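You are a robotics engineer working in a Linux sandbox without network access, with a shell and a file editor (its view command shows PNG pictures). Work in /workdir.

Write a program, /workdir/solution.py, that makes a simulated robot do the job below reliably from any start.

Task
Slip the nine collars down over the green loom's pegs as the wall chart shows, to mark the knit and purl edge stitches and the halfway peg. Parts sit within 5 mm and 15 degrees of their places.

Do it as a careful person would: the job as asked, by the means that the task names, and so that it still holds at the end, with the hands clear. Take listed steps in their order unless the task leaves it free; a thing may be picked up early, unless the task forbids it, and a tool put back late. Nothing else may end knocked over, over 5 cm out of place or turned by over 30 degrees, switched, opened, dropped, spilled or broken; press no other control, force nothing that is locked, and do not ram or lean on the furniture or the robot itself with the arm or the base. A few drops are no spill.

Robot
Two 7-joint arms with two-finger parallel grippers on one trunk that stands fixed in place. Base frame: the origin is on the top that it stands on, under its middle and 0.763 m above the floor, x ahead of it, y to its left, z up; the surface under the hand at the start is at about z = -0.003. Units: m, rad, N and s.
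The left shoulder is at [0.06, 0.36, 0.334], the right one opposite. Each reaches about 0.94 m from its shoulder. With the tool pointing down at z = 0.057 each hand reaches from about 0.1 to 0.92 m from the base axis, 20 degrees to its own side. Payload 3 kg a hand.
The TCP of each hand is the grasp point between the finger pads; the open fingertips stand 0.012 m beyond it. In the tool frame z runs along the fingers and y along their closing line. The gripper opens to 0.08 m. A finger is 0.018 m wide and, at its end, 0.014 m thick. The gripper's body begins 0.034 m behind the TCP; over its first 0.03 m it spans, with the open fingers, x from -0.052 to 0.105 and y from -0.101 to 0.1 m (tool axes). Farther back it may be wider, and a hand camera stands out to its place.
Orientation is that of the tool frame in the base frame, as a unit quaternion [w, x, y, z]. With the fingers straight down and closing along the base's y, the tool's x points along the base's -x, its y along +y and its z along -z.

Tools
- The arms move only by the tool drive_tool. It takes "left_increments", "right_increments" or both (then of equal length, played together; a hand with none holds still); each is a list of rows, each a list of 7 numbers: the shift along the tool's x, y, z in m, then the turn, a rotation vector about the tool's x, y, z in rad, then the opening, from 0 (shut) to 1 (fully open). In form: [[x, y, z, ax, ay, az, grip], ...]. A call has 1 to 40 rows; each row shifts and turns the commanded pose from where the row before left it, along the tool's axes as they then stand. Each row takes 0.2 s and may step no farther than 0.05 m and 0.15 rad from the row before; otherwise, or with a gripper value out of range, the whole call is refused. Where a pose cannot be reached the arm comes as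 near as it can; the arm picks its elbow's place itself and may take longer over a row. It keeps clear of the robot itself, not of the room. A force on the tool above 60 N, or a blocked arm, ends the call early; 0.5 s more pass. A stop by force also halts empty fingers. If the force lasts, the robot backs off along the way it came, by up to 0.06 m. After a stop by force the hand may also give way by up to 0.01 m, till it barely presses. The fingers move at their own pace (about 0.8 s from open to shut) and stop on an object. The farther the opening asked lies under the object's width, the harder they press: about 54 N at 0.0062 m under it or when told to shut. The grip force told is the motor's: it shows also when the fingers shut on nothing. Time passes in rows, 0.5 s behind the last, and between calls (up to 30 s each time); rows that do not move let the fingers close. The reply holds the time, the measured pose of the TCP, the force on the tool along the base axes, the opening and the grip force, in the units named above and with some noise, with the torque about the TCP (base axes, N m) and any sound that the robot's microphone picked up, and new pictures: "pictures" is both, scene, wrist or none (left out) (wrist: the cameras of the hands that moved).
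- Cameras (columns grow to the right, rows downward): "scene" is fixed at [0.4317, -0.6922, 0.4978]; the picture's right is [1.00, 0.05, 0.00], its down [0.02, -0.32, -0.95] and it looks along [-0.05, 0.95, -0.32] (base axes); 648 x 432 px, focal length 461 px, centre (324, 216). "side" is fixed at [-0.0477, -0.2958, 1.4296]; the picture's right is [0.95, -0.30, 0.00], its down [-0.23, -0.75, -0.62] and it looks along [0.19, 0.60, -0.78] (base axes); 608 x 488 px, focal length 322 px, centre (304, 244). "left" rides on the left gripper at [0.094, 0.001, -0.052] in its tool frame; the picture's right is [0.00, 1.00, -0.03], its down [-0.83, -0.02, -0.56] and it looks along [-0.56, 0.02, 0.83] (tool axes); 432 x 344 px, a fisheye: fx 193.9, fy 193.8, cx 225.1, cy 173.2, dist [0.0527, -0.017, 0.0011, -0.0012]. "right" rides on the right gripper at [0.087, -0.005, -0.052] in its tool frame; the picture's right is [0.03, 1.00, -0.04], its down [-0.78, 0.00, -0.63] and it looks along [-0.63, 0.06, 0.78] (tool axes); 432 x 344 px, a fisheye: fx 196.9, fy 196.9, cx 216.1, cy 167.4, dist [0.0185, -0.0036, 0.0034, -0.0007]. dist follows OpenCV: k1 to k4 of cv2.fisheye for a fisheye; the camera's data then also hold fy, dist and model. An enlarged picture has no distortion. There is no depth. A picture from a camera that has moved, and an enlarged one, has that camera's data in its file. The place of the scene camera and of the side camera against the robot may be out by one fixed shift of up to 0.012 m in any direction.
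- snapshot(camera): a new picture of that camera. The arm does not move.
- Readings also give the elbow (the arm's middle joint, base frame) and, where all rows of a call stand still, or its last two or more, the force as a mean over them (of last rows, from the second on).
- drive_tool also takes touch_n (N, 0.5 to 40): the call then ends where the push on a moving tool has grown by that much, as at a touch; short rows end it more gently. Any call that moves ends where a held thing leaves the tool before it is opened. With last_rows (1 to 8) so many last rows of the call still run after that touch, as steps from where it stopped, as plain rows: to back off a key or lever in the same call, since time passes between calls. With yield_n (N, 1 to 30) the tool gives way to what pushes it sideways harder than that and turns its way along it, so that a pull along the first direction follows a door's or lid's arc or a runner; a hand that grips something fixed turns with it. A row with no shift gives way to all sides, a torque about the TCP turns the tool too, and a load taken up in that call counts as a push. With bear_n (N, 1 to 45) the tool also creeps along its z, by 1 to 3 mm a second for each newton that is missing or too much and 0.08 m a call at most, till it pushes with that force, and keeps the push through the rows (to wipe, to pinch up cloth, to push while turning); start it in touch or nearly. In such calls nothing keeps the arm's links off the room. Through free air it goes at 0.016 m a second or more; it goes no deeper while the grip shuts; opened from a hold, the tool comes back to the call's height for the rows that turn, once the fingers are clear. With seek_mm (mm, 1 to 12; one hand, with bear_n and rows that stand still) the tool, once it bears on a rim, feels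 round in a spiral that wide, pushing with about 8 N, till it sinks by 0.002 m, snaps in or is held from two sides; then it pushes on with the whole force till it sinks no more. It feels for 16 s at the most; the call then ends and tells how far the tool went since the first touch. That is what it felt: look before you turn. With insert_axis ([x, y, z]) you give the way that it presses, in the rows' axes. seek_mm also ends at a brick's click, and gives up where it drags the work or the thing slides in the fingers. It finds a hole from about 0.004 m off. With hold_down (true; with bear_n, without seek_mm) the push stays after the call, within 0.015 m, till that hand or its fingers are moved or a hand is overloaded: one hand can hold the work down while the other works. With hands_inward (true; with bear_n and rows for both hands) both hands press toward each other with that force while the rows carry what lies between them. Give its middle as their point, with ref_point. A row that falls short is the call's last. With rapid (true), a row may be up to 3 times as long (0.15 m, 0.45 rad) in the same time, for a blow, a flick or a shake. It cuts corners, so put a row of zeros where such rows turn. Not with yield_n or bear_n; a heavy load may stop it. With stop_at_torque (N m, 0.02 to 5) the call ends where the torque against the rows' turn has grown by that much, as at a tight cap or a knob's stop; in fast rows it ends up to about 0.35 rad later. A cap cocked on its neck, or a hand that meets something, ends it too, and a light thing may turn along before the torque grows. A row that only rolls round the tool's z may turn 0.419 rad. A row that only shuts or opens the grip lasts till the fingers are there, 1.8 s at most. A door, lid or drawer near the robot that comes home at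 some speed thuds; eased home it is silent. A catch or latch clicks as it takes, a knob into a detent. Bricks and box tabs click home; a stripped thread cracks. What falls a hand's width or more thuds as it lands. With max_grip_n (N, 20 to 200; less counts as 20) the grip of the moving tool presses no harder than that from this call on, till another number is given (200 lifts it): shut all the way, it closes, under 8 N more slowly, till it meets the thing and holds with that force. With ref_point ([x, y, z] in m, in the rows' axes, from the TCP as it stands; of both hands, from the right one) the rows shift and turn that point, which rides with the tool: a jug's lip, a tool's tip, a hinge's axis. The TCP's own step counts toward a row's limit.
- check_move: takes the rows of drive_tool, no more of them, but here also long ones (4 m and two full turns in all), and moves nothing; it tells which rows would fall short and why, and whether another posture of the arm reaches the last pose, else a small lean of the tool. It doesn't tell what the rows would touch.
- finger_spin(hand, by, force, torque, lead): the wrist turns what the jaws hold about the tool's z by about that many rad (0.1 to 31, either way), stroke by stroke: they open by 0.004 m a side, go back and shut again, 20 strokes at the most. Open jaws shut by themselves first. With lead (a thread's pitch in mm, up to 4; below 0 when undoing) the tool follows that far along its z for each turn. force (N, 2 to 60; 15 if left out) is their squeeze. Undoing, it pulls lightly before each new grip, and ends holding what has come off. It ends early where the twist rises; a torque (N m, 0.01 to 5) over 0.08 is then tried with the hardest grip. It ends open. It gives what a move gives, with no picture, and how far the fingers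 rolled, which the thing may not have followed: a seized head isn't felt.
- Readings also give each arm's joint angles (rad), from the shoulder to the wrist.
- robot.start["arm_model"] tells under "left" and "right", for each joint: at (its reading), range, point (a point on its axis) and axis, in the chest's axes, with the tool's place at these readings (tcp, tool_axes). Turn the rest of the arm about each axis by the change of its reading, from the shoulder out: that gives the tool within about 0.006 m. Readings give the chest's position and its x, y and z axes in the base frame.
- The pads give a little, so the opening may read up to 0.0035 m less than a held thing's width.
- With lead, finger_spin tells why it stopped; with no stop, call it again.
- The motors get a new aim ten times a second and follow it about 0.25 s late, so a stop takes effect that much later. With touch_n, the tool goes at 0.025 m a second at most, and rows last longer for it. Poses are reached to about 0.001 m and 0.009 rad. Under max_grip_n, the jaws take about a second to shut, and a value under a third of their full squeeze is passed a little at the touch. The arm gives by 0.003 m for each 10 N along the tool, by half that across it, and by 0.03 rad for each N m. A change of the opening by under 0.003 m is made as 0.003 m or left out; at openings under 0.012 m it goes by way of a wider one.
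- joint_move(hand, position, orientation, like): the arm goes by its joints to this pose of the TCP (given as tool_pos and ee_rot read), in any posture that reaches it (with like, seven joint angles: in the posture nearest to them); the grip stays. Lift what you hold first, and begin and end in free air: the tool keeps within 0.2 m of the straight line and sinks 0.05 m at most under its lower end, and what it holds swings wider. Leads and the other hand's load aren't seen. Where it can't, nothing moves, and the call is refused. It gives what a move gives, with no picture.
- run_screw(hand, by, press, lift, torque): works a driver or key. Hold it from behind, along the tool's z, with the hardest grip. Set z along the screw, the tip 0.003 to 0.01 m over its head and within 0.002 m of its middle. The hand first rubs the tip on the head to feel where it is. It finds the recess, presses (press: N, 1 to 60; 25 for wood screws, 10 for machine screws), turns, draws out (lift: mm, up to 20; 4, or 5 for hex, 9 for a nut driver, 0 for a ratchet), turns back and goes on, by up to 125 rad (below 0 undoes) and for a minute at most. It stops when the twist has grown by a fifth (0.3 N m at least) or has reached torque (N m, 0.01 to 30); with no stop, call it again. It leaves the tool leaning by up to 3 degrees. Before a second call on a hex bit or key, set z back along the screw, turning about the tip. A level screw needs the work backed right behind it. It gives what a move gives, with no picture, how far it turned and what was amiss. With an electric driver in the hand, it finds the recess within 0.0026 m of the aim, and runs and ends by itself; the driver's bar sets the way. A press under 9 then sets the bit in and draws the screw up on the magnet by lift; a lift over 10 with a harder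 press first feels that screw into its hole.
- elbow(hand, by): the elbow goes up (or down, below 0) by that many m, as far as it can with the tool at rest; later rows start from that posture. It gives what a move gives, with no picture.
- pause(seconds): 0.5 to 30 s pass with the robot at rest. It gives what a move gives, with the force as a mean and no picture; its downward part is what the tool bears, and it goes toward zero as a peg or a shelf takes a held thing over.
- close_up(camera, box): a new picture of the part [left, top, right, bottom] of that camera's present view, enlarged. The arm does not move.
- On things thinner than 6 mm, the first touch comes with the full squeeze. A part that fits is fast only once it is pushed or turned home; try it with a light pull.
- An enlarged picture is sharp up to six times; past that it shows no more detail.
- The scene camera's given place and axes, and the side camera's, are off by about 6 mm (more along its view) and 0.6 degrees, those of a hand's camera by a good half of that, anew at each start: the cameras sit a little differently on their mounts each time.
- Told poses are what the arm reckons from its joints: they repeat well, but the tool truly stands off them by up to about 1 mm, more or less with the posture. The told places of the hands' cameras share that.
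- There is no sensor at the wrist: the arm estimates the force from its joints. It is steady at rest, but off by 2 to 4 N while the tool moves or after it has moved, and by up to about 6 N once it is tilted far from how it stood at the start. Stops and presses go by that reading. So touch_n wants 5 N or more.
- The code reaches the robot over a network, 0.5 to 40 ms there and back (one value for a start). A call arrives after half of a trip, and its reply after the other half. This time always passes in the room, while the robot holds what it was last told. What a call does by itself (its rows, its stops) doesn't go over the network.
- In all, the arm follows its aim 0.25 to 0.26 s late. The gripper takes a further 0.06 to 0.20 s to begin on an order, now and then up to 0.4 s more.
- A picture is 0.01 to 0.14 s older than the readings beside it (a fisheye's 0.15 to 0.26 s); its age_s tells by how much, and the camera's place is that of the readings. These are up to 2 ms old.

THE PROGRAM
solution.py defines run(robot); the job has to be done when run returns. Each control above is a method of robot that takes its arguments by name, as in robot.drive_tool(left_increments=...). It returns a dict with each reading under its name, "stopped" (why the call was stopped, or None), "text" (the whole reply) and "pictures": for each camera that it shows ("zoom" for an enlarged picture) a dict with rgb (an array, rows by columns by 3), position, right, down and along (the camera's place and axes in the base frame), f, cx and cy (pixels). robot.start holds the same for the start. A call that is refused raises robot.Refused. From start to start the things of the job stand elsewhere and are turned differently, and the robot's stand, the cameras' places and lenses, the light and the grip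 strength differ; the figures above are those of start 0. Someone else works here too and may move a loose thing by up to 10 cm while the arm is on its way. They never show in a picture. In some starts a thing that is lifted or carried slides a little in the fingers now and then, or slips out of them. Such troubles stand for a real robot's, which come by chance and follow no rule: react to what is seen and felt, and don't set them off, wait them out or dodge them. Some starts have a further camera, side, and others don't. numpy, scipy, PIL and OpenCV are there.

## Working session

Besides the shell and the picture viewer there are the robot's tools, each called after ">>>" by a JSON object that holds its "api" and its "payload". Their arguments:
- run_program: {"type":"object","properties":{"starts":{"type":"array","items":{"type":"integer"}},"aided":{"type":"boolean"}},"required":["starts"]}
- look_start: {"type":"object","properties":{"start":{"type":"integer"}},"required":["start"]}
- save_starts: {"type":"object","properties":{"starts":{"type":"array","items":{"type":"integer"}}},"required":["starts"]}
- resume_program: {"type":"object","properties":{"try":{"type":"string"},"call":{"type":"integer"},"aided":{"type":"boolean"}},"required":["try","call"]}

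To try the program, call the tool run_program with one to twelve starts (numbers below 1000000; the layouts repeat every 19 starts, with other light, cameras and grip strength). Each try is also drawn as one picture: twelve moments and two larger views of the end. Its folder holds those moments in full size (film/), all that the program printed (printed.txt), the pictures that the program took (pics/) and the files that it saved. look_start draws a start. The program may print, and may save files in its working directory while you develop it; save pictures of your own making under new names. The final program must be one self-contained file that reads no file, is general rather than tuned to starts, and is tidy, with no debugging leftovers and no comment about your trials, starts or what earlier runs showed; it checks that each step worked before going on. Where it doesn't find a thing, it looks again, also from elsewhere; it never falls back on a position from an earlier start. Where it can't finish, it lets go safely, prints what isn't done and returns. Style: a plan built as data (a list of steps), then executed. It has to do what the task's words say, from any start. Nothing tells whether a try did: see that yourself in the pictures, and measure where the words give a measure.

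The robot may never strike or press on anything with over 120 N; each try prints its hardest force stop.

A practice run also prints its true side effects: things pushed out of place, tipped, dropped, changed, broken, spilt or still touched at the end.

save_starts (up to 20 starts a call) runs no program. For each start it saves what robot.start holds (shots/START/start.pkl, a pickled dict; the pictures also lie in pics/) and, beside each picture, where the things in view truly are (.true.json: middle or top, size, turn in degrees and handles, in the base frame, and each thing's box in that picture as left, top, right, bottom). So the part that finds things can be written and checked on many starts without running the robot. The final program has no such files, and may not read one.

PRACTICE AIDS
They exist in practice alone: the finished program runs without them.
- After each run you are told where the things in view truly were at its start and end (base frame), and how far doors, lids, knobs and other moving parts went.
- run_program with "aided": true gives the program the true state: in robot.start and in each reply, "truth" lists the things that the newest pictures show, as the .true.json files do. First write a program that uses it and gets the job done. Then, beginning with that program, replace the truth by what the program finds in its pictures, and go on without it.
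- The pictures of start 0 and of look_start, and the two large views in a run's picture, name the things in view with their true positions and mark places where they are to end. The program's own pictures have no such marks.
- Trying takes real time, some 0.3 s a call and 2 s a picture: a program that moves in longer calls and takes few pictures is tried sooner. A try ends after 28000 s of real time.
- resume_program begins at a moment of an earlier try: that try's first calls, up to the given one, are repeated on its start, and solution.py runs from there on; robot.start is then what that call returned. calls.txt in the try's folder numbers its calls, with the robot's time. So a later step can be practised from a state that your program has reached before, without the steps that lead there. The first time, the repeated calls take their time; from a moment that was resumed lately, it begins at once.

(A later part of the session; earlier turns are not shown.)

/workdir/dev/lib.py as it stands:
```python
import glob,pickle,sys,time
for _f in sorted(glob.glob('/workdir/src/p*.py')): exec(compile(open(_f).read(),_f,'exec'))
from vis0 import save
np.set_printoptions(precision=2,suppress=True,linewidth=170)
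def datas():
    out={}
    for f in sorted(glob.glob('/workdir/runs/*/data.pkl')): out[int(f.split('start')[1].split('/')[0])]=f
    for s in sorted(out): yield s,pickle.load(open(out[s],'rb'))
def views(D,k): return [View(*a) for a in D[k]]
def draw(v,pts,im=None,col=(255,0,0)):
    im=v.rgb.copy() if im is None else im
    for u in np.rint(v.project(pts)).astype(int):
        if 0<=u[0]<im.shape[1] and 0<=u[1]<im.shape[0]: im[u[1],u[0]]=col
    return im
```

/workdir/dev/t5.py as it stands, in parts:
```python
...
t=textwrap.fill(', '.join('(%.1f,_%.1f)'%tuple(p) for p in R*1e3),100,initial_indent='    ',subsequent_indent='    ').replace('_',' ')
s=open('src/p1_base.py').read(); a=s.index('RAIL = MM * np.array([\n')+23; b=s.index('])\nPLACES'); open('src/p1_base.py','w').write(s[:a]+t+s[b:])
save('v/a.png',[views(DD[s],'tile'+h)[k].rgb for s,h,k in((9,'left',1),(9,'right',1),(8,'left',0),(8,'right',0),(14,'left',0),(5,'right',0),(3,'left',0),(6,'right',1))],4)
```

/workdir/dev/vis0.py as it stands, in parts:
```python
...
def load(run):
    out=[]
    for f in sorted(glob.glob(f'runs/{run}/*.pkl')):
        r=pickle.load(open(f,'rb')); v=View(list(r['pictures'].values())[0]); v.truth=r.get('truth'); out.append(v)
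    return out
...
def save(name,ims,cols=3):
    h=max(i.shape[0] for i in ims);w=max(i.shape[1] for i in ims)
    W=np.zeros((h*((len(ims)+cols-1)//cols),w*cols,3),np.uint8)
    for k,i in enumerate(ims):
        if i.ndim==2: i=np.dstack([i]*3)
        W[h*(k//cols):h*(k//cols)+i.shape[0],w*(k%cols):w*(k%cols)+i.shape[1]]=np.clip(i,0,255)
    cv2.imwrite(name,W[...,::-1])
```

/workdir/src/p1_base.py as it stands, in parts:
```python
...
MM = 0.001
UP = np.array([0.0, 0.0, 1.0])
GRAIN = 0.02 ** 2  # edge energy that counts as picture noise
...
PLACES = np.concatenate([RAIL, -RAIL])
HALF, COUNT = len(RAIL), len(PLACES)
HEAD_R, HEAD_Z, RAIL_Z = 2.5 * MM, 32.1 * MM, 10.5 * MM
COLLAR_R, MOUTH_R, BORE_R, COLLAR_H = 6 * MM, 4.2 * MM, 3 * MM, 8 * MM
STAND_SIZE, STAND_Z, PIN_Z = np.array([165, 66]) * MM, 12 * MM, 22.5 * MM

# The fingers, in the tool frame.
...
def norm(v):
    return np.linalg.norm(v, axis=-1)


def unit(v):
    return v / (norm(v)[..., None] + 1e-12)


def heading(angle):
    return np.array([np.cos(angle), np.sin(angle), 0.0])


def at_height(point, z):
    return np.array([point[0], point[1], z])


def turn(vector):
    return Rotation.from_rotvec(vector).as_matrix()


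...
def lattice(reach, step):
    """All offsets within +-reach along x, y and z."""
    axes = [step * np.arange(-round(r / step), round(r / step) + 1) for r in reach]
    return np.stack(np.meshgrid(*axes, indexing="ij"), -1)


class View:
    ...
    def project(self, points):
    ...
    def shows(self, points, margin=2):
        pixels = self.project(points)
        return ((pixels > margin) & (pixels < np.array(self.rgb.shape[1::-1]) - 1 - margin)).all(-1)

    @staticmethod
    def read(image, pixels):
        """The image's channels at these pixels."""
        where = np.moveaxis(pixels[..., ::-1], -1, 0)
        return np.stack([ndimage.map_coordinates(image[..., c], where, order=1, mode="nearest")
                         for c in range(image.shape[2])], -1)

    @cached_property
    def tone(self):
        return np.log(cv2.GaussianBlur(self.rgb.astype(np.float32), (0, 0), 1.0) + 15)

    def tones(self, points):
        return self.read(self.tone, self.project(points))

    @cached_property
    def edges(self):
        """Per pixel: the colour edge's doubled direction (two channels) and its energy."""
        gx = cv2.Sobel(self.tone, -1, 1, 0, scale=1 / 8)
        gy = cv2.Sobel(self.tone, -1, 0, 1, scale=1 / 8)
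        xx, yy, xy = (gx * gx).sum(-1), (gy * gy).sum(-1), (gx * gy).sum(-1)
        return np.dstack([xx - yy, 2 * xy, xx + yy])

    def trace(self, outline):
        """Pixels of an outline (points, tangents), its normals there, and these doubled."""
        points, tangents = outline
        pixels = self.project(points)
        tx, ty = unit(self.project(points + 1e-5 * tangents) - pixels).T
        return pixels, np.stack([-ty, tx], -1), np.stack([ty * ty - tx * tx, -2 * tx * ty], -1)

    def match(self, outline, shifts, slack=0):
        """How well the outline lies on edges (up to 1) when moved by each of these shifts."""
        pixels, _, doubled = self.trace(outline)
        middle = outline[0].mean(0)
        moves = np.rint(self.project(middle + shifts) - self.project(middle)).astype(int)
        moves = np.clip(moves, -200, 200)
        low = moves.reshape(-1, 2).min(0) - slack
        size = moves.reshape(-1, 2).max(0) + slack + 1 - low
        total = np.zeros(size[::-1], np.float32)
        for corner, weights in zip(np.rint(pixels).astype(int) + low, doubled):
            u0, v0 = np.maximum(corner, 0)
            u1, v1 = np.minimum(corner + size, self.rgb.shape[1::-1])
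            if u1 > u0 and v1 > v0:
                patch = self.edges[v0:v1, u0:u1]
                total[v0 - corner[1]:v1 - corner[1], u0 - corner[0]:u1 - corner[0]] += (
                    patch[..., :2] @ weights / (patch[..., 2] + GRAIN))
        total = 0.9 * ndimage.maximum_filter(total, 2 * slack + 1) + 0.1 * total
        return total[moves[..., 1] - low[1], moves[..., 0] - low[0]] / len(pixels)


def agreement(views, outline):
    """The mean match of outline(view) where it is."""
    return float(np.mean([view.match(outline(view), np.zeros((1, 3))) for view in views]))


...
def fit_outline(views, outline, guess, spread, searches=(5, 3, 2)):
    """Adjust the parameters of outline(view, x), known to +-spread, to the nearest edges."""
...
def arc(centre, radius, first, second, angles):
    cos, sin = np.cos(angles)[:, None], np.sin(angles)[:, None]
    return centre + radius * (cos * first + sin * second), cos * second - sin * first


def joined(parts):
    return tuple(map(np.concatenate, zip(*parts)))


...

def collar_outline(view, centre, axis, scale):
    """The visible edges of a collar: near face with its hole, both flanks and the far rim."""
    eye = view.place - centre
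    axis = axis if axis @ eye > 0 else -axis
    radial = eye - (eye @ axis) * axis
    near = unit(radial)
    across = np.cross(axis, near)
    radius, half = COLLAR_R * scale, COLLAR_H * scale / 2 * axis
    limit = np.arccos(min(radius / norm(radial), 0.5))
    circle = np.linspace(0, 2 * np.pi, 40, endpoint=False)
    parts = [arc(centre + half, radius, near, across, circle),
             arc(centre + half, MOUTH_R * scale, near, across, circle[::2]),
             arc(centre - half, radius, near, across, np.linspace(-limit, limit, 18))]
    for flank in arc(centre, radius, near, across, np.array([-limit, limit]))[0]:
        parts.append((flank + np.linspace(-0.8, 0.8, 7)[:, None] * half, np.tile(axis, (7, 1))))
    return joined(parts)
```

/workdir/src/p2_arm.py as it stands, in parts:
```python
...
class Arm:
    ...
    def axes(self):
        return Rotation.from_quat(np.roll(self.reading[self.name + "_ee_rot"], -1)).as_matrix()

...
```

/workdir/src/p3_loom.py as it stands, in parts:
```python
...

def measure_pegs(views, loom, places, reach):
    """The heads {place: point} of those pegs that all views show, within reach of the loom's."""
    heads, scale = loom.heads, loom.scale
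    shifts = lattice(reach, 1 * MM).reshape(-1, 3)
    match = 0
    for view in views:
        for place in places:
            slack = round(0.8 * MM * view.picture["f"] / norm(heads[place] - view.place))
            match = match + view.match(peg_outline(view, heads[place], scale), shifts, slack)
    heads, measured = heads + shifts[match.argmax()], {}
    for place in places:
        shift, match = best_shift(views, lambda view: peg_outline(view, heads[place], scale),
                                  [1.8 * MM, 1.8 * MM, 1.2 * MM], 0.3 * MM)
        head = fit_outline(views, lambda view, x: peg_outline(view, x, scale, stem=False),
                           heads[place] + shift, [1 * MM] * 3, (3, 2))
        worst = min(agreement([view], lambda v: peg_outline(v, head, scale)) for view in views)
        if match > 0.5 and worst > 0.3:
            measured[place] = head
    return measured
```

View /workdir/v/b.png

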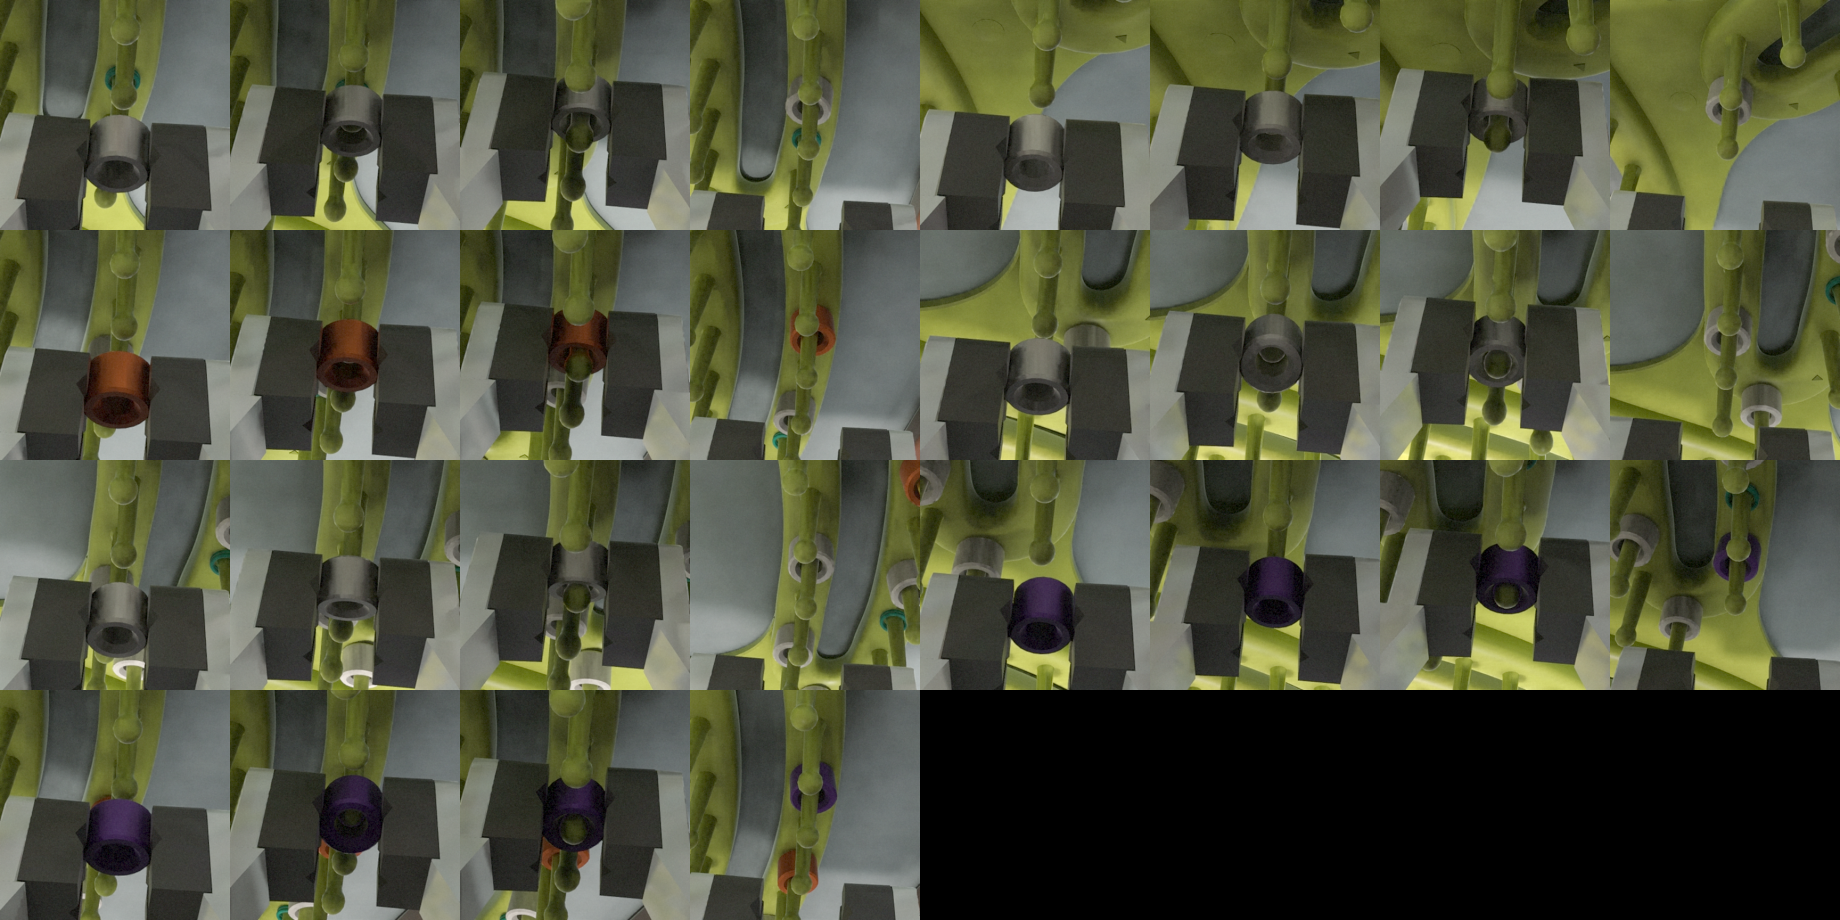

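View /workdir/v/a.png

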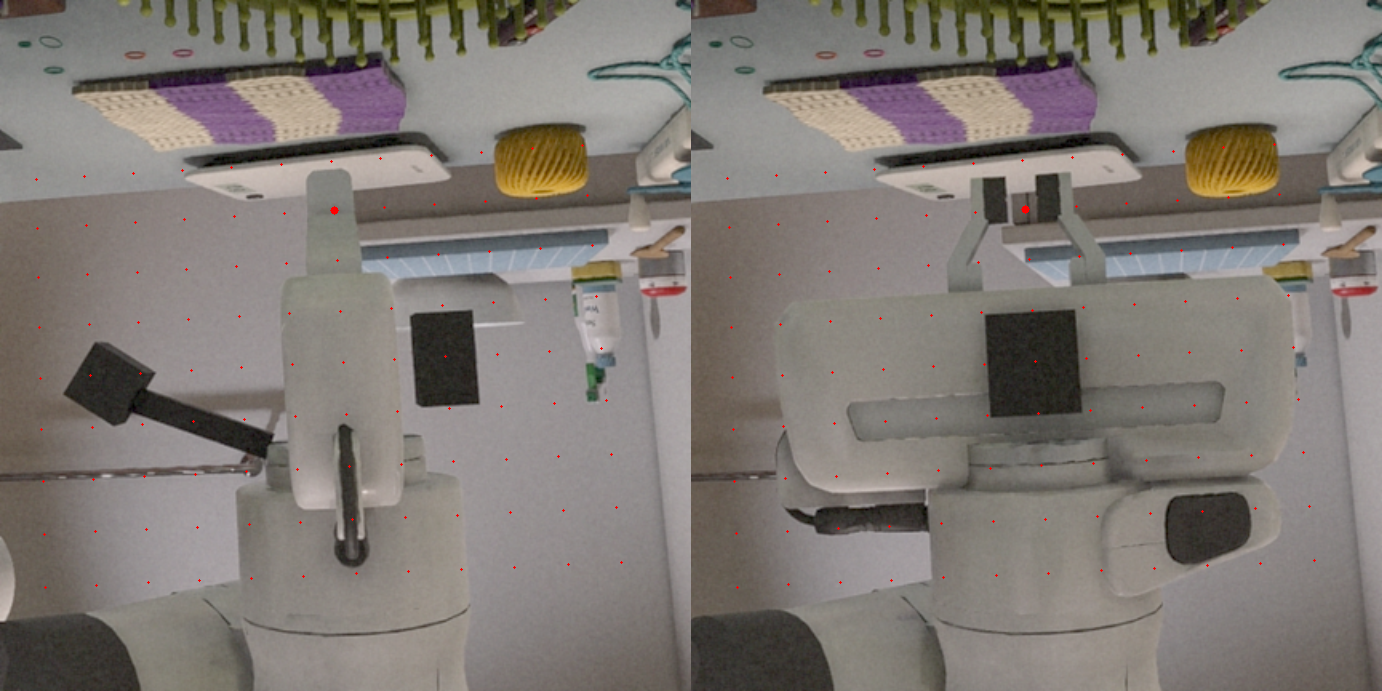

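```bash
cd /workdir; python3 - <<'E'
s=open('src/p1_base.py').read()
i=s.index("    def match(self, outline"); j=s.index("def agreement(")
s=s[:i]+'''    def match(self, outline, shifts, slack=0):
        """How well the outline lies on edges (up to 1) when moved by each of these shifts."""
        pixels, _, doubled = self.trace(outline)
        pixels = np.rint(np.clip(pixels, -300, 800)).astype(int)
        kernel = np.zeros((*np.ptp(pixels, axis=0)[::-1] + 1, 2), np.float32)
        np.add.at(kernel, tuple((pixels - pixels.min(0)).T[::-1]), doubled / len(pixels))
        middle = outline[0].mean(0)
        moves = self.project(middle + shifts) - self.project(middle)
        moves = np.rint(np.clip(moves, -200, 200)).astype(int)
        low, high = moves.reshape(-1, 2).min(0) - slack, moves.reshape(-1, 2).max(0) + slack
        window = cv2.warpAffine(self.directions, np.c_[np.eye(2), -pixels.min(0) - low],
                                (np.ptp(pixels, axis=0) + 1 + high - low).tolist())
        total = cv2.matchTemplate(window, kernel, cv2.TM_CCORR)
        total = 0.9 * ndimage.maximum_filter(total, 2 * slack + 1) + 0.1 * total
        return total[moves[..., 1] - low[1], moves[..., 0] - low[0]]


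'''+s[j:]
s=s.replace('''    def trace(self, outline):''','''    @cached_property
    def directions(self):
        return self.edges[..., :2] / (self.edges[..., 2:] + GRAIN)

    def trace(self, outline):''')
i=s.index("def collar_outline(")
s=s[:i].rstrip()+"\n"
s=s.replace('''STAND_SIZE, STAND_Z, PIN_Z = np.array([165, 66]) * MM, 12 * MM, 22.5 * MM
''','''STAND_SIZE, STAND_Z, PIN_Z, PIN_R = np.array([164.3, 66.1]) * MM, 12 * MM, 22.5 * MM, 2.2 * MM
PINS = 16 * MM * np.array([(along, 1 if along % 2 else -1) for along in range(-4, 5)])
''')
s=s.replace("COLLAR_R, MOUTH_R, BORE_R, COLLAR_H = 6 * MM, 4.2 * MM, 3 * MM, 8 * MM","COLLAR_R, MOUTH_R, COLLAR_H = 6 * MM, 3.8 * MM, 8 * MM")
open('src/p1_base.py','w').write(s)

s=open('src/p3_loom.py').read()
j=s.index("def measure_pegs(")
s='''

# ---------------------------------------------------------------- the loom and the stand

@dataclass
class Placing:
    """Where a flat shape lies, how it is turned and how large it is."""
    centre: np.ndarray
    yaw: float
    scale: float

    def points(self, shape):
        return self.centre + self.scale * shape @ turn([0, 0, self.yaw])[:, :2].T


class Loom(Placing):
    """The loom; its centre is at the height of the peg heads."""

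    @property
    def heads(self):
        return self.points(PLACES)

    @property
    def table_z(self):
        return self.centre[2] - HEAD_Z * self.scale

    def seat(self, peg):
        """The middle of a collar that is right down on this peg."""
        return self.heads[peg] + (RAIL_Z + COLLAR_H / 2 - HEAD_Z) * self.scale * UP

    def fitted(self, measured, rescale):
        """The loom that lies best on the measured heads {place: point}."""
        seen = np.array(list(measured.values()))
        model, flat = PLACES[list(measured)] @ [1, 1j], seen[:, :2] @ [1, 1j]
        spread = model - model.mean()
        gain = np.vdot(spread, flat) / np.vdot(spread, spread)
        gain = gain if rescale else gain / abs(gain) * self.scale
        centre = flat.mean() - gain * model.mean()
        return Loom(np.array([centre.real, centre.imag, np.median(seen[:, 2])]),
                    float(np.angle(gain)), float(abs(gain)))

    def around(self, point, reach):
        return [int(i) for i in np.flatnonzero(norm((self.heads - point)[:, :2]) < reach)]


class Stand(Placing):
    """The collar stand; its centre is on its top."""

    @property
    def pins(self):
        return self.points(PINS) + (PIN_Z - STAND_Z) * self.scale * UP

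    def outline(self):
        corners = self.points(STAND_SIZE / 2 * [(1, 1), (-1, 1), (-1, -1), (1, -1)])
        return joined([(np.linspace(a, b, count), np.tile(unit(b - a), (count, 1)))
                       for a, b, count in zip(corners, np.roll(corners, -1, 0), (50, 25) * 2)])

    def pin_outline(self):
        return joined([arc(pin, 0.85 * PIN_R * self.scale, *np.eye(3)[:2], np.arange(12) * np.pi / 6)
                       for pin in self.pins])

    def refined(self, views):
        """The stand laid on its edges in closer views, turned so that its pins match."""
        def stand(x):
            return Stand(at_height(x, self.centre[2]), x[2], self.scale)

        x = fit_outline(views, lambda view, x: stand(x).outline(), [*self.centre[:2], self.yaw],
                        [4 * MM, 4 * MM, 0.05], (15, 8, 3))
        return max(stand(x), stand(x + [0, 0, np.pi]),
                   key=lambda s: agreement(views, lambda view: s.pin_outline()))


class Chart:
    """A wide view laid flat on a level plane."""
    STEP = 2.5 * MM

    def __init__(self, view, z):
        self.points = at_height(view.place, z) + lattice([0.4, 0.55, 0], self.STEP)[:, :, 0]
        sight = (self.points - view.place) @ view.tool
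        self.seen = view.shows(self.points) & (-sight[..., 0] < 2 * sight[..., 2])
        self.tone = view.tones(self.points)
        self.grey = np.median(self.tone[self.seen], 0)
        self.red, self.green, self.blue = np.moveaxis(self.tone - self.grey, -1, 0)

    def read(self, image, points):
        cells = np.moveaxis((points - self.points[0, 0])[..., :2] / self.STEP, -1, 0)
        return ndimage.map_coordinates(image, cells, order=1)

    def locate(self, mask, shape, weights, scales):
        """Centre, yaw and scale at which weighted points cover the mask best, and how well."""
        wide, fine = (cv2.GaussianBlur(np.float32(mask & self.seen), (0, 0), s) for s in (3, 1.5))
        half, guesses = int(1.2 * norm(shape).max() / self.STEP), []
        for yaw in np.radians(np.arange(-180, 0, 3)):
            for scale in scales:
                cells = Placing(np.zeros(3), yaw, scale / self.STEP).points(shape)[:, :2]
                kernel = np.zeros((2 * half + 1, 2 * half + 1), np.float32)
                np.add.at(kernel, tuple(np.rint(cells + half).astype(int).T), weights)
                cover = cv2.filter2D(wide, -1, kernel, borderType=cv2.BORDER_CONSTANT)
                centre = self.points.reshape(-1, 3)[cover.argmax()]
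                guesses.append((cover.max(), [*centre[:2], yaw, scale]))
        x = np.array(max(guesses)[1])
        for image in (wide, fine):
            best = optimize.minimize(
                lambda x: -weights @ self.read(image, Placing(at_height(x, 0), *x[2:]).points(shape)),
                x, method="Nelder-Mead",
                options={"initial_simplex": np.vstack([x, x + np.diag([0.004, 0.004, 0.02, 0.02])])})
            x = best.x
        return x[:2], x[2], x[3], -best.fun


def find_loom(view, table_z):
    """The rough place of the green loom in a wide view from above, or None."""
    chart = Chart(view, table_z + RAIL_Z)
    green = (chart.green - chart.blue > 0.35) & (chart.green - chart.red > -0.08)
    centre, yaw, scale, cover = chart.locate(green, PLACES, np.ones(COUNT) / COUNT, (0.92, 1, 1.08))
    if cover < 0.55 or not 0.8 < scale < 1.2:
        return None
    return Loom(at_height(centre, table_z + HEAD_Z * scale), yaw, scale)


def find_stand(view, table_z, scale):
    """The rough place of the brown stand in a wide view from above, or None."""
    chart = Chart(view, table_z + STAND_Z * scale)
    brown = (chart.red - chart.green > 0.08) & (chart.red - chart.blue > 0.12)
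    shape = lattice([*STAND_SIZE / 2 + 12 * MM, 0], 3 * MM).reshape(-1, 3)[:, :2]
    inside = (abs(shape) < STAND_SIZE / 2).all(1)
    weights = inside / inside.sum() - ~inside / (~inside).sum()
    centre, yaw, _, cover = chart.locate(brown, shape, weights, [scale])
    return Stand(at_height(centre, table_z + STAND_Z * scale), yaw, scale) if cover > 0.45 else None


'''.replace("Chart","Ground").replace("chart","ground")+s[j:]
open('src/p3_loom.py','w').write(s)
E
cat > src/p4_collars.py <<'E'


# ---------------------------------------------------------------- the collars

POSES = [UP, *(heading(a) for a in np.arange(10) * np.pi / 10),
         *(unit(heading(a) + UP) for a in np.arange(10) * np.pi / 5)]


@dataclass(eq=False)
class Collar:
    """A collar's pose, with its colour and its outline's match once it has been measured."""
    centre: np.ndarray
    axis: np.ndarray
    scale: float
    colour: str = None
    match: float = 0.0

    @property
    def upright(self):
        return abs(self.axis[2]) > np.cos(0.3)

    @property
    def half_height(self):
        cos = min(abs(self.axis[2]), 1.0)
        return self.scale * (COLLAR_H / 2 * cos + COLLAR_R * np.sqrt(1 - cos ** 2))

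    def facing(self, view):
        """Its axis and its radius toward the camera, the direction across, and the view's slant."""
        eye = unit(view.place - self.centre)
        axis = self.axis if self.axis @ eye > 0 else -self.axis
        near = unit(eye - (eye @ axis) * axis)
        return axis, near, np.cross(axis, near), np.arccos(min(eye @ axis, 1.0))

    def outline(self, view):
        """Its silhouette and, unless it is seen from the side, its near face with the hole."""
        axis, near, across, slant = self.facing(view)
        radius, half = COLLAR_R * self.scale, COLLAR_H * self.scale / 2 * axis
        front = np.linspace(-1.35, 1.35, 14)
        parts = [arc(self.centre + half, radius, -near, across, front),
                 arc(self.centre - half, radius, near, across, front)]
        along = np.linspace(-0.8, 0.8, 9 if slant > 0.6 else 3)[:, None] * half
        parts += [(self.centre + side * radius * across + along, np.tile(axis, (len(along), 1)))
                  for side in (-1, 1)]
        if slant < 1.15:
            parts += [arc(self.centre + half, radius, near, across, front[1::2]),
                      arc(self.centre + half, MOUTH_R * self.scale, near, across,
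                          np.arange(24) * np.pi / 12)]
        return joined(parts)

    def surface(self, view):
        """Points on its near face, or on its side where that shows more."""
        axis, near, across, slant = self.facing(view)
        half = COLLAR_H * self.scale / 2 * axis
        if slant < 0.8:
            return arc(self.centre + half, 0.84 * COLLAR_R * self.scale, near, across,
                       np.arange(24) * np.pi / 12)[0]
        return joined([arc(self.centre + part * half, COLLAR_R * self.scale, near, across,
                           np.linspace(-0.7, 0.7, 8)) for part in (-0.6, 0, 0.6)])[0]

    def tint(self, views):
        """The colour of its surface in these views, if it is that of a collar."""
        tones = np.concatenate([view.tones(self.surface(view)) - view.grey for view in views])
        red, blue = tones[:, 0] - tones[:, 1], tones[:, 2] - tones[:, 1]
        shares = {"purple": (blue > 0.25) & (blue > red) & (red > 0),
                  "orange": (red > 0.4) & (red - blue > 0.7),
                  "white": (-0.12 < red) & (red < 0.27) & (-0.35 < blue) & (blue < 0.12)}
        self.dbg = np.median(red), np.median(blue), np.median(tones[:, 1])
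        return next((name for name, share in shares.items() if share.mean() > 0.55), None)

    def refined(self, views, depth=0.2 * MM):
        """The collar laid on the nearest edges; depth is how far its height may be off."""
        _, near, across, _ = self.facing(views[0])

        def collar(x):
            return Collar(self.centre + x[:3], unit(self.axis + x[3] * near + x[4] * across),
                          self.scale)

        found = collar(fit_outline(views, lambda view, x: collar(x).outline(view), np.zeros(5),
                                   [MM, MM, depth, 0.1, 0.1], (4, 3, 2)))
        found.colour, found.match = found.tint(views), agreement(views, found.outline)
        return found


def find_collars(view, centre, scale):
    """The collars that a view from above shows on the level around centre."""
    shifts, guesses, found = lattice([20 * MM, 20 * MM, 0], 0.4 * MM)[:, :, 0], [], []
    for middle in centre + lattice([0.08, 0.08, 0], 0.04).reshape(-1, 3):
        matches = np.dstack([view.match(Collar(middle, axis, scale).outline(view), shifts)
                             for axis in POSES])
        best = matches.max(-1)
        peaks = (best > 0.4) & (best == ndimage.maximum_filter(best, 15))
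        guesses += [Collar(middle + shift, POSES[match.argmax()], scale, match=match.max())
                    for shift, match in zip(shifts[peaks], matches[peaks])]
    for guess in sorted(guesses, key=lambda collar: -collar.match):
        if all(norm(guess.centre - other.centre) > 7 * MM for other in found):
            collar = guess.refined([view])
            if collar.match > 0.4:
                found.append(collar)
    return found
E
cat > dev/c7.py <<'E'
from lib import *
LO=pickle.load(open('dev/LO.pkl','rb')); R=[]
for s,D in datas():
  for h in('left','right'):
    lo=Loom(*LO[s,h]); k=lo.scale; ov=views(D,'over'+h)[0]; t=time.time()
    l2=find_loom(ov,-.003); t1=time.time(); st=find_stand(ov,lo.table_z,k); t2=time.time()
    tr=[t for t in D['truth'] if t['name']=='collar stand'][0]
    vs=views(D,'tile'+h); s2=st.refined(vs); grey=Ground(ov,0).grey
    print(s,h,(l2.centre-lo.centre)[:2]*1000,round((l2.yaw-lo.yaw)*57.3,1),'| stand',(st.centre-tr['centre'])[:2]*1000,(s2.centre-tr['centre'])[:2]*1000,round(st.yaw*57.3-tr['yaw'],1),round(s2.yaw*57.3-tr['yaw'],1),grey-grey[1],round(t1-t,1),round(t2-t1,1),end=' ')
    t=time.time()
    for v in vs:
        v.grey=grey; z=lo.table_z+.011*k; d=v.axes[2]; c=v.place+d*(z-v.place[2])/d[2]
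        for c in find_collars(v,c,k):
            u=v.project(c.centre); R.append((s,h,c.centre,c.axis,c.colour,c.match,c.dbg,cv2.getRectSubPix(v.rgb,(48,48),tuple(map(float,u)))))
    print(round(time.time()-t,1))
pickle.dump(R,open('dev/R.pkl','wb'))
E
python3 dev/c7.py
```

```text
1 left [-2.17  0.33] -0.1 | stand [0.43 1.11] [-0.6  -0.07] 0.6 0.9 [-0.05  0.    0.01] 1.8 0.4 4.0
1 right [-1.94  0.51] 0.1 | stand [0.44 1.43] [-0.07  0.5 ] 0.4 0.4 [-0.09  0.   -0.02] 2.1 0.4 4.1
2 left [-0.74  0.36] -0.0 | stand [1.58 0.86] [0.17 0.67] -0.3 -0.4 [-0.03  0.   -0.1 ] 2.0 0.4 4.5
2 right [-1.03  0.09] -0.3 | stand [0.84 0.31] [-0.42 -0.56] -0.4 -0.6 [-0.02  0.   -0.13] 1.7 0.6 4.4
3 left [-0.81  0.31] -0.3 | stand [0.21 1.01] [-0.26  0.44] 0.4 0.4 [-0.1   0.    0.01] 1.6 0.4 4.1
3 right [-1.17  0.76] -0.1 | stand [0.97 1.55] [0.32 0.17] 0.6 0.2 [-0.03  0.    0.07] 1.8 0.4 4.1
4 left [-0.95  0.03] 0.1 | stand [-0.8  -0.38] [-1.76 -0.13] -0.3 -0.4 [-0.07  0.    0.08] 1.9 0.4 4.2
4 right [-0.53 -0.69] -0.1 | stand [0.47 0.72] [ 0.05 -0.2 ] -0.3 -0.8 [-0.04  0.   -0.01] 1.6 0.4 4.3
5 left [-1.21 -0.27] -0.3 | stand [-1.22  1.36] [-0.48 -0.29] -0.1 -0.6 [0.03 0.   0.09] 1.9 0.4 3.9
5 right [-0.38  1.73] -0.1 | stand [1.05 3.51] [-0.38  0.82] 0.3 -0.0 [-0.07  0.   -0.09] 1.9 0.4 4.1
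6 left [-0.8  -1.93] -0.0 | stand [ 2.33 -0.74] [ 0.78 -0.41] -0.2 -0.5 [-0.1   0.   -0.03] 1.9 0.4 3.9
6 right [-1.01 -1.54] 0.2 | stand [ 1.76 -1.06] [ 0.18 -0.16] 0.5 -0.2 [-0.13  0.   -0.05] 1.9 0.5 3.8
8 left [-1.64 -0.96] -0.3 | stand [0.31 0.48] [0.27 0.66] 0.3 -0.0 [-0.11  0.   -0.03] 1.7 0.4 4.3
8 right [-2.23 -0.7 ] -0.3 | stand [-1.08  1.66] [0.26 0.24] -0.4 -0.2 [-0.13  0.   -0.11] 1.7 0.4 3.9
9 left [ 0.52 -4.75] 0.2 | stand [ 1.97 -1.11] [0.11 0.32] 0.6 -0.1 [-0.04  0.    0.01] 1.5 0.4 4.3
9 right [-1.56 -2.34] 0.1 | stand [-0.34 -0.44] [-0.78  0.12] 1.1 0.1 [-0.04  0.    0.04] 1.5 0.4 4.3
10 left [0.79 1.35] -0.1 | stand [3.53 3.75] [1.63 0.09] -0.3 -0.5 [-0.13  0.   -0.03] 1.9 0.4 4.3
10 right [-0.29  2.18] -0.1 | stand [2.66 4.35] [1.69 0.91] -0.4 -0.4 [-0.06  0.   -0.02] 1.5 0.4 4.1
12 left [-0.41  2.07] 0.1 | stand [2.9  4.37] [0.24 1.59] 0.9 0.4 [-0.    0.    0.01] 1.6 0.4 3.9
12 right [-1.95  2.29] 0.1 | stand [0.59 3.  ] [-0.73  0.34] 0.7 0.3 [-0.03  0.    0.07] 1.7 0.5 4.6
13 left [0.14 2.2 ] 0.3 | stand [5.37 0.52] [ 1.72 -0.72] 1.1 0.6 [-0.03  0.   -0.08] 1.9 0.4 4.0
13 right [-1.91  2.92] 0.2 | stand [1.02 1.76] [0.13 0.02] 0.6 0.1 [ 0.08  0.   -0.07] 2.0 0.4 4.5
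14 left [-1.81 -1.23] 0.0 | stand [ 0.6  -0.27] [0.26 0.19] 0.1 -0.4 [-0.17  0.    0.04] 2.1 0.4 3.8
14 right [-0.66 -1.76] -0.1 | stand [1.26 0.3 ] [0.8  0.66] 0.4 -0.3 [-0.07  0.   -0.06] 1.7 0.4 4.4
```

```bash
cd /workdir; cat > dev/c8.py <<'E'
from lib import *
R=pickle.load(open('dev/R.pkl','rb'))
print(len(R),np.histogram([r[5] for r in R if r[4]],np.arange(.4,1.01,.05))[0],np.histogram([r[5] for r in R if not r[4]],np.arange(.4,1.01,.05))[0])
for c in('purple','orange','white'):
    d=np.array([r[6] for r in R if r[4]==c and r[5]>.7]); print(c,len(d),d.min(0),d.max(0))
ims=[]
sel=sorted([r for r in R if r[4] and (r[5]<.72 or abs(r[3][2])<.95)],key=lambda r:-r[5])[:130]+sorted([r for r in R if not r[4]],key=lambda r:-r[5])[:70]
for r in sel:
    im=cv2.resize(np.clip(255*(r[7]/255.)**.6*1.1,0,255).astype(np.uint8),(72,72))
    cv2.putText(im,f'{(r[4] or "-")[0]}{r[5]*100:.0f} {np.degrees(np.arccos(abs(r[3][2]))):.0f}',(0,10),0,.4,(255,255,0)); ims.append(im)
save('v/a.png',ims,20)
E
python3 dev/c8.py
```

```text
416 [29 30  9  9  8  3  1  7 13 37 86 66] [58 34 17  7  2  0  0  0  0  0  0  0]
purple 91 [ 0.25  0.45 -1.68] [ 0.52  0.83 -0.59]
orange 24 [ 0.5  -0.93 -1.21] [ 0.88 -0.35 -0.22]
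white 95 [-0.07 -0.16 -0.64] [0.18 0.1  0.47]
```

View /workdir/v/a.png

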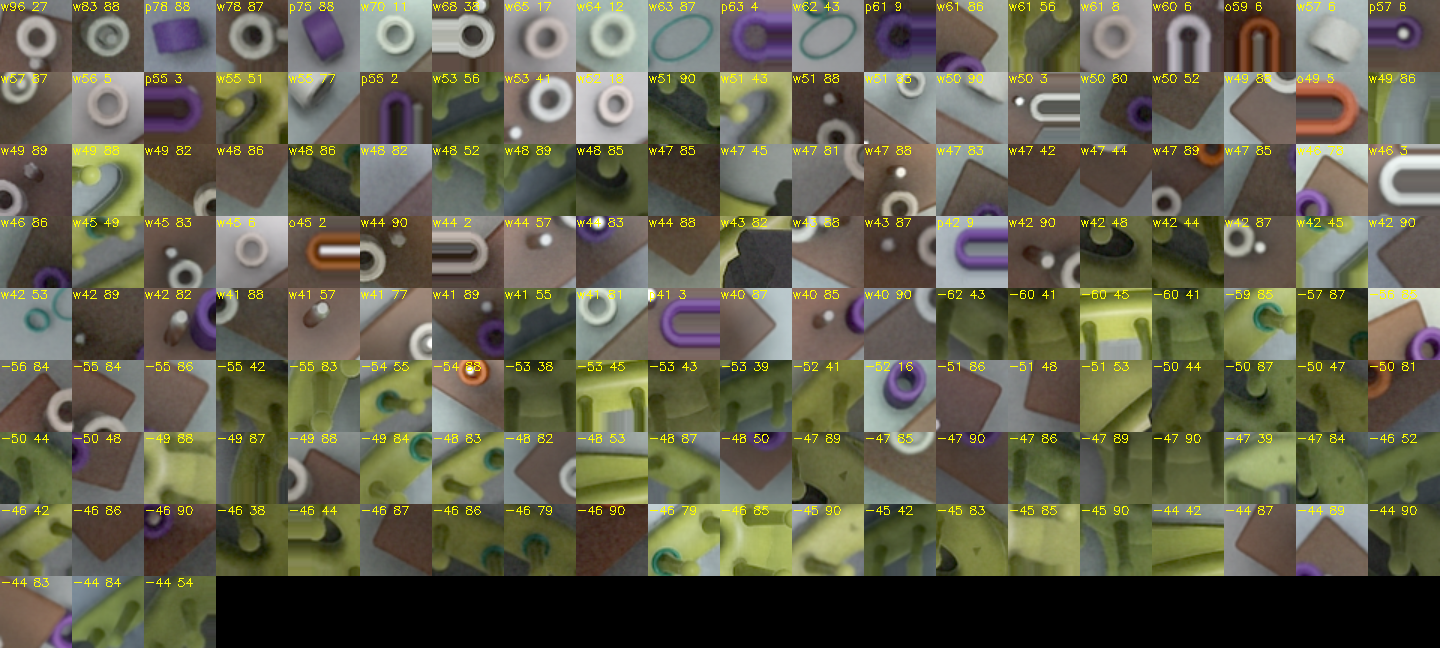

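```bash
cd /workdir; cat > dev/c9.py <<'E'
from lib import *
for s,D in datas():
    print(s,[ (round(float(np.sqrt(np.percentile(v.edges[...,2],40)))*1000,1),int(v.rgb.mean())) for k in('tileleft','tileright','end0left') for v in views(D,k)])
E
python3 dev/c9.py
```

```text
1 [(8.1, 68), (7.6, 89), (5.8, 75), (6.6, 82), (14.4, 62), (12.5, 59)]
2 [(17.5, 49), (20.2, 50), (9.4, 65), (12.9, 58), (25.5, 44), (21.9, 50)]
3 [(6.3, 76), (6.0, 92), (6.8, 91), (8.1, 96), (12.5, 68), (10.6, 67)]
4 [(11.7, 75), (13.4, 74), (6.3, 75), (10.0, 62), (20.0, 58), (17.4, 70)]
5 [(11.8, 61), (14.1, 62), (11.2, 66), (14.2, 69), (19.3, 56), (19.4, 52)]
6 [(7.6, 77), (5.0, 110), (8.6, 107), (11.4, 85), (11.8, 64), (9.3, 70)]
8 [(8.1, 103), (8.5, 106), (9.8, 112), (11.6, 104), (14.5, 87), (11.2, 97)]
9 [(5.6, 114), (14.3, 90), (8.6, 114), (14.2, 85), (14.1, 81), (12.0, 91)]
10 [(14.2, 70), (16.8, 80), (9.2, 84), (16.6, 65), (19.1, 66), (21.9, 60)]
12 [(9.1, 70), (9.5, 87), (12.5, 76), (15.9, 75), (16.2, 68), (14.4, 69)]
13 [(10.3, 90), (6.5, 139), (6.7, 132), (8.4, 113), (19.3, 74), (15.5, 81)]
14 [(6.6, 80), (3.8, 119), (10.9, 78), (14.8, 60), (14.2, 60), (13.2, 59)]
```

```bash
cd /workdir; python3 - <<'E'
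s=open('src/p1_base.py').read()
s=s.replace('''    def directions(self):
        return self.edges[..., :2] / (self.edges[..., 2:] + GRAIN)
''','''    def directions(self):
        """The doubled directions, of length near 1 where an edge stands out of the local noise."""
        energy = self.edges[..., 2]
        noise = ndimage.minimum_filter(cv2.blur(energy, (9, 9)), 41)
        return self.edges[..., :2] / (energy + np.clip(3 * noise, GRAIN / 16, GRAIN))[..., None]
''')
open('src/p1_base.py','w').write(s)
s=open('src/p4_collars.py').read()
s=s.replace('''    def refined(self''','''    def support(self, views):
        """How well its outline lies on edges, the weakest side counting half."""
        scores = []
        for view in views:
            pixels, _, doubled = view.trace(self.outline(view))
            hits = (view.read(view.directions, pixels) * doubled).sum(-1)
            bearings = unit(pixels - view.project(self.centre))
            sides = np.exp(6 * bearings @ bearings.T)
            scores.append((hits.mean() + (sides @ hits / sides.sum(1)).min()) / 2)
        return float(np.mean(scores))

    def refined(self''')
s=s.replace("agreement(views, found.outline)","found.support(views)")
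s=s.replace('''        best = matches.max(-1)
''','''        matches[..., 0] += 0.15
        best = matches.max(-1) * view.shows(middle + shifts, 15)
''').replace("(best > 0.4)","(best > 0.45)").replace("collar.match > 0.4","collar.match > 0.3")
open('src/p4_collars.py','w').write(s)
E
python3 dev/c7.py > /dev/null; sed -i 's/np.arange(.4,1.01/np.arange(.3,1.01/g; s/\[:130\]/[:60]/; s/\[:70\]/[:20]/' dev/c8.py; python3 dev/c8.py
```

```text
259 [ 9  3  0  9  5  2  7  2  1 12 21 58 66 33] [17  9  2  1  1  1  0  0  0  0  0  0  0  0]
purple 82 [ 0.25  0.45 -1.64] [ 0.52  0.83 -0.59]
orange 23 [ 0.5  -0.93 -1.21] [ 0.88 -0.35 -0.22]
white 86 [-0.07 -0.16 -0.51] [0.18 0.1  0.47]
```

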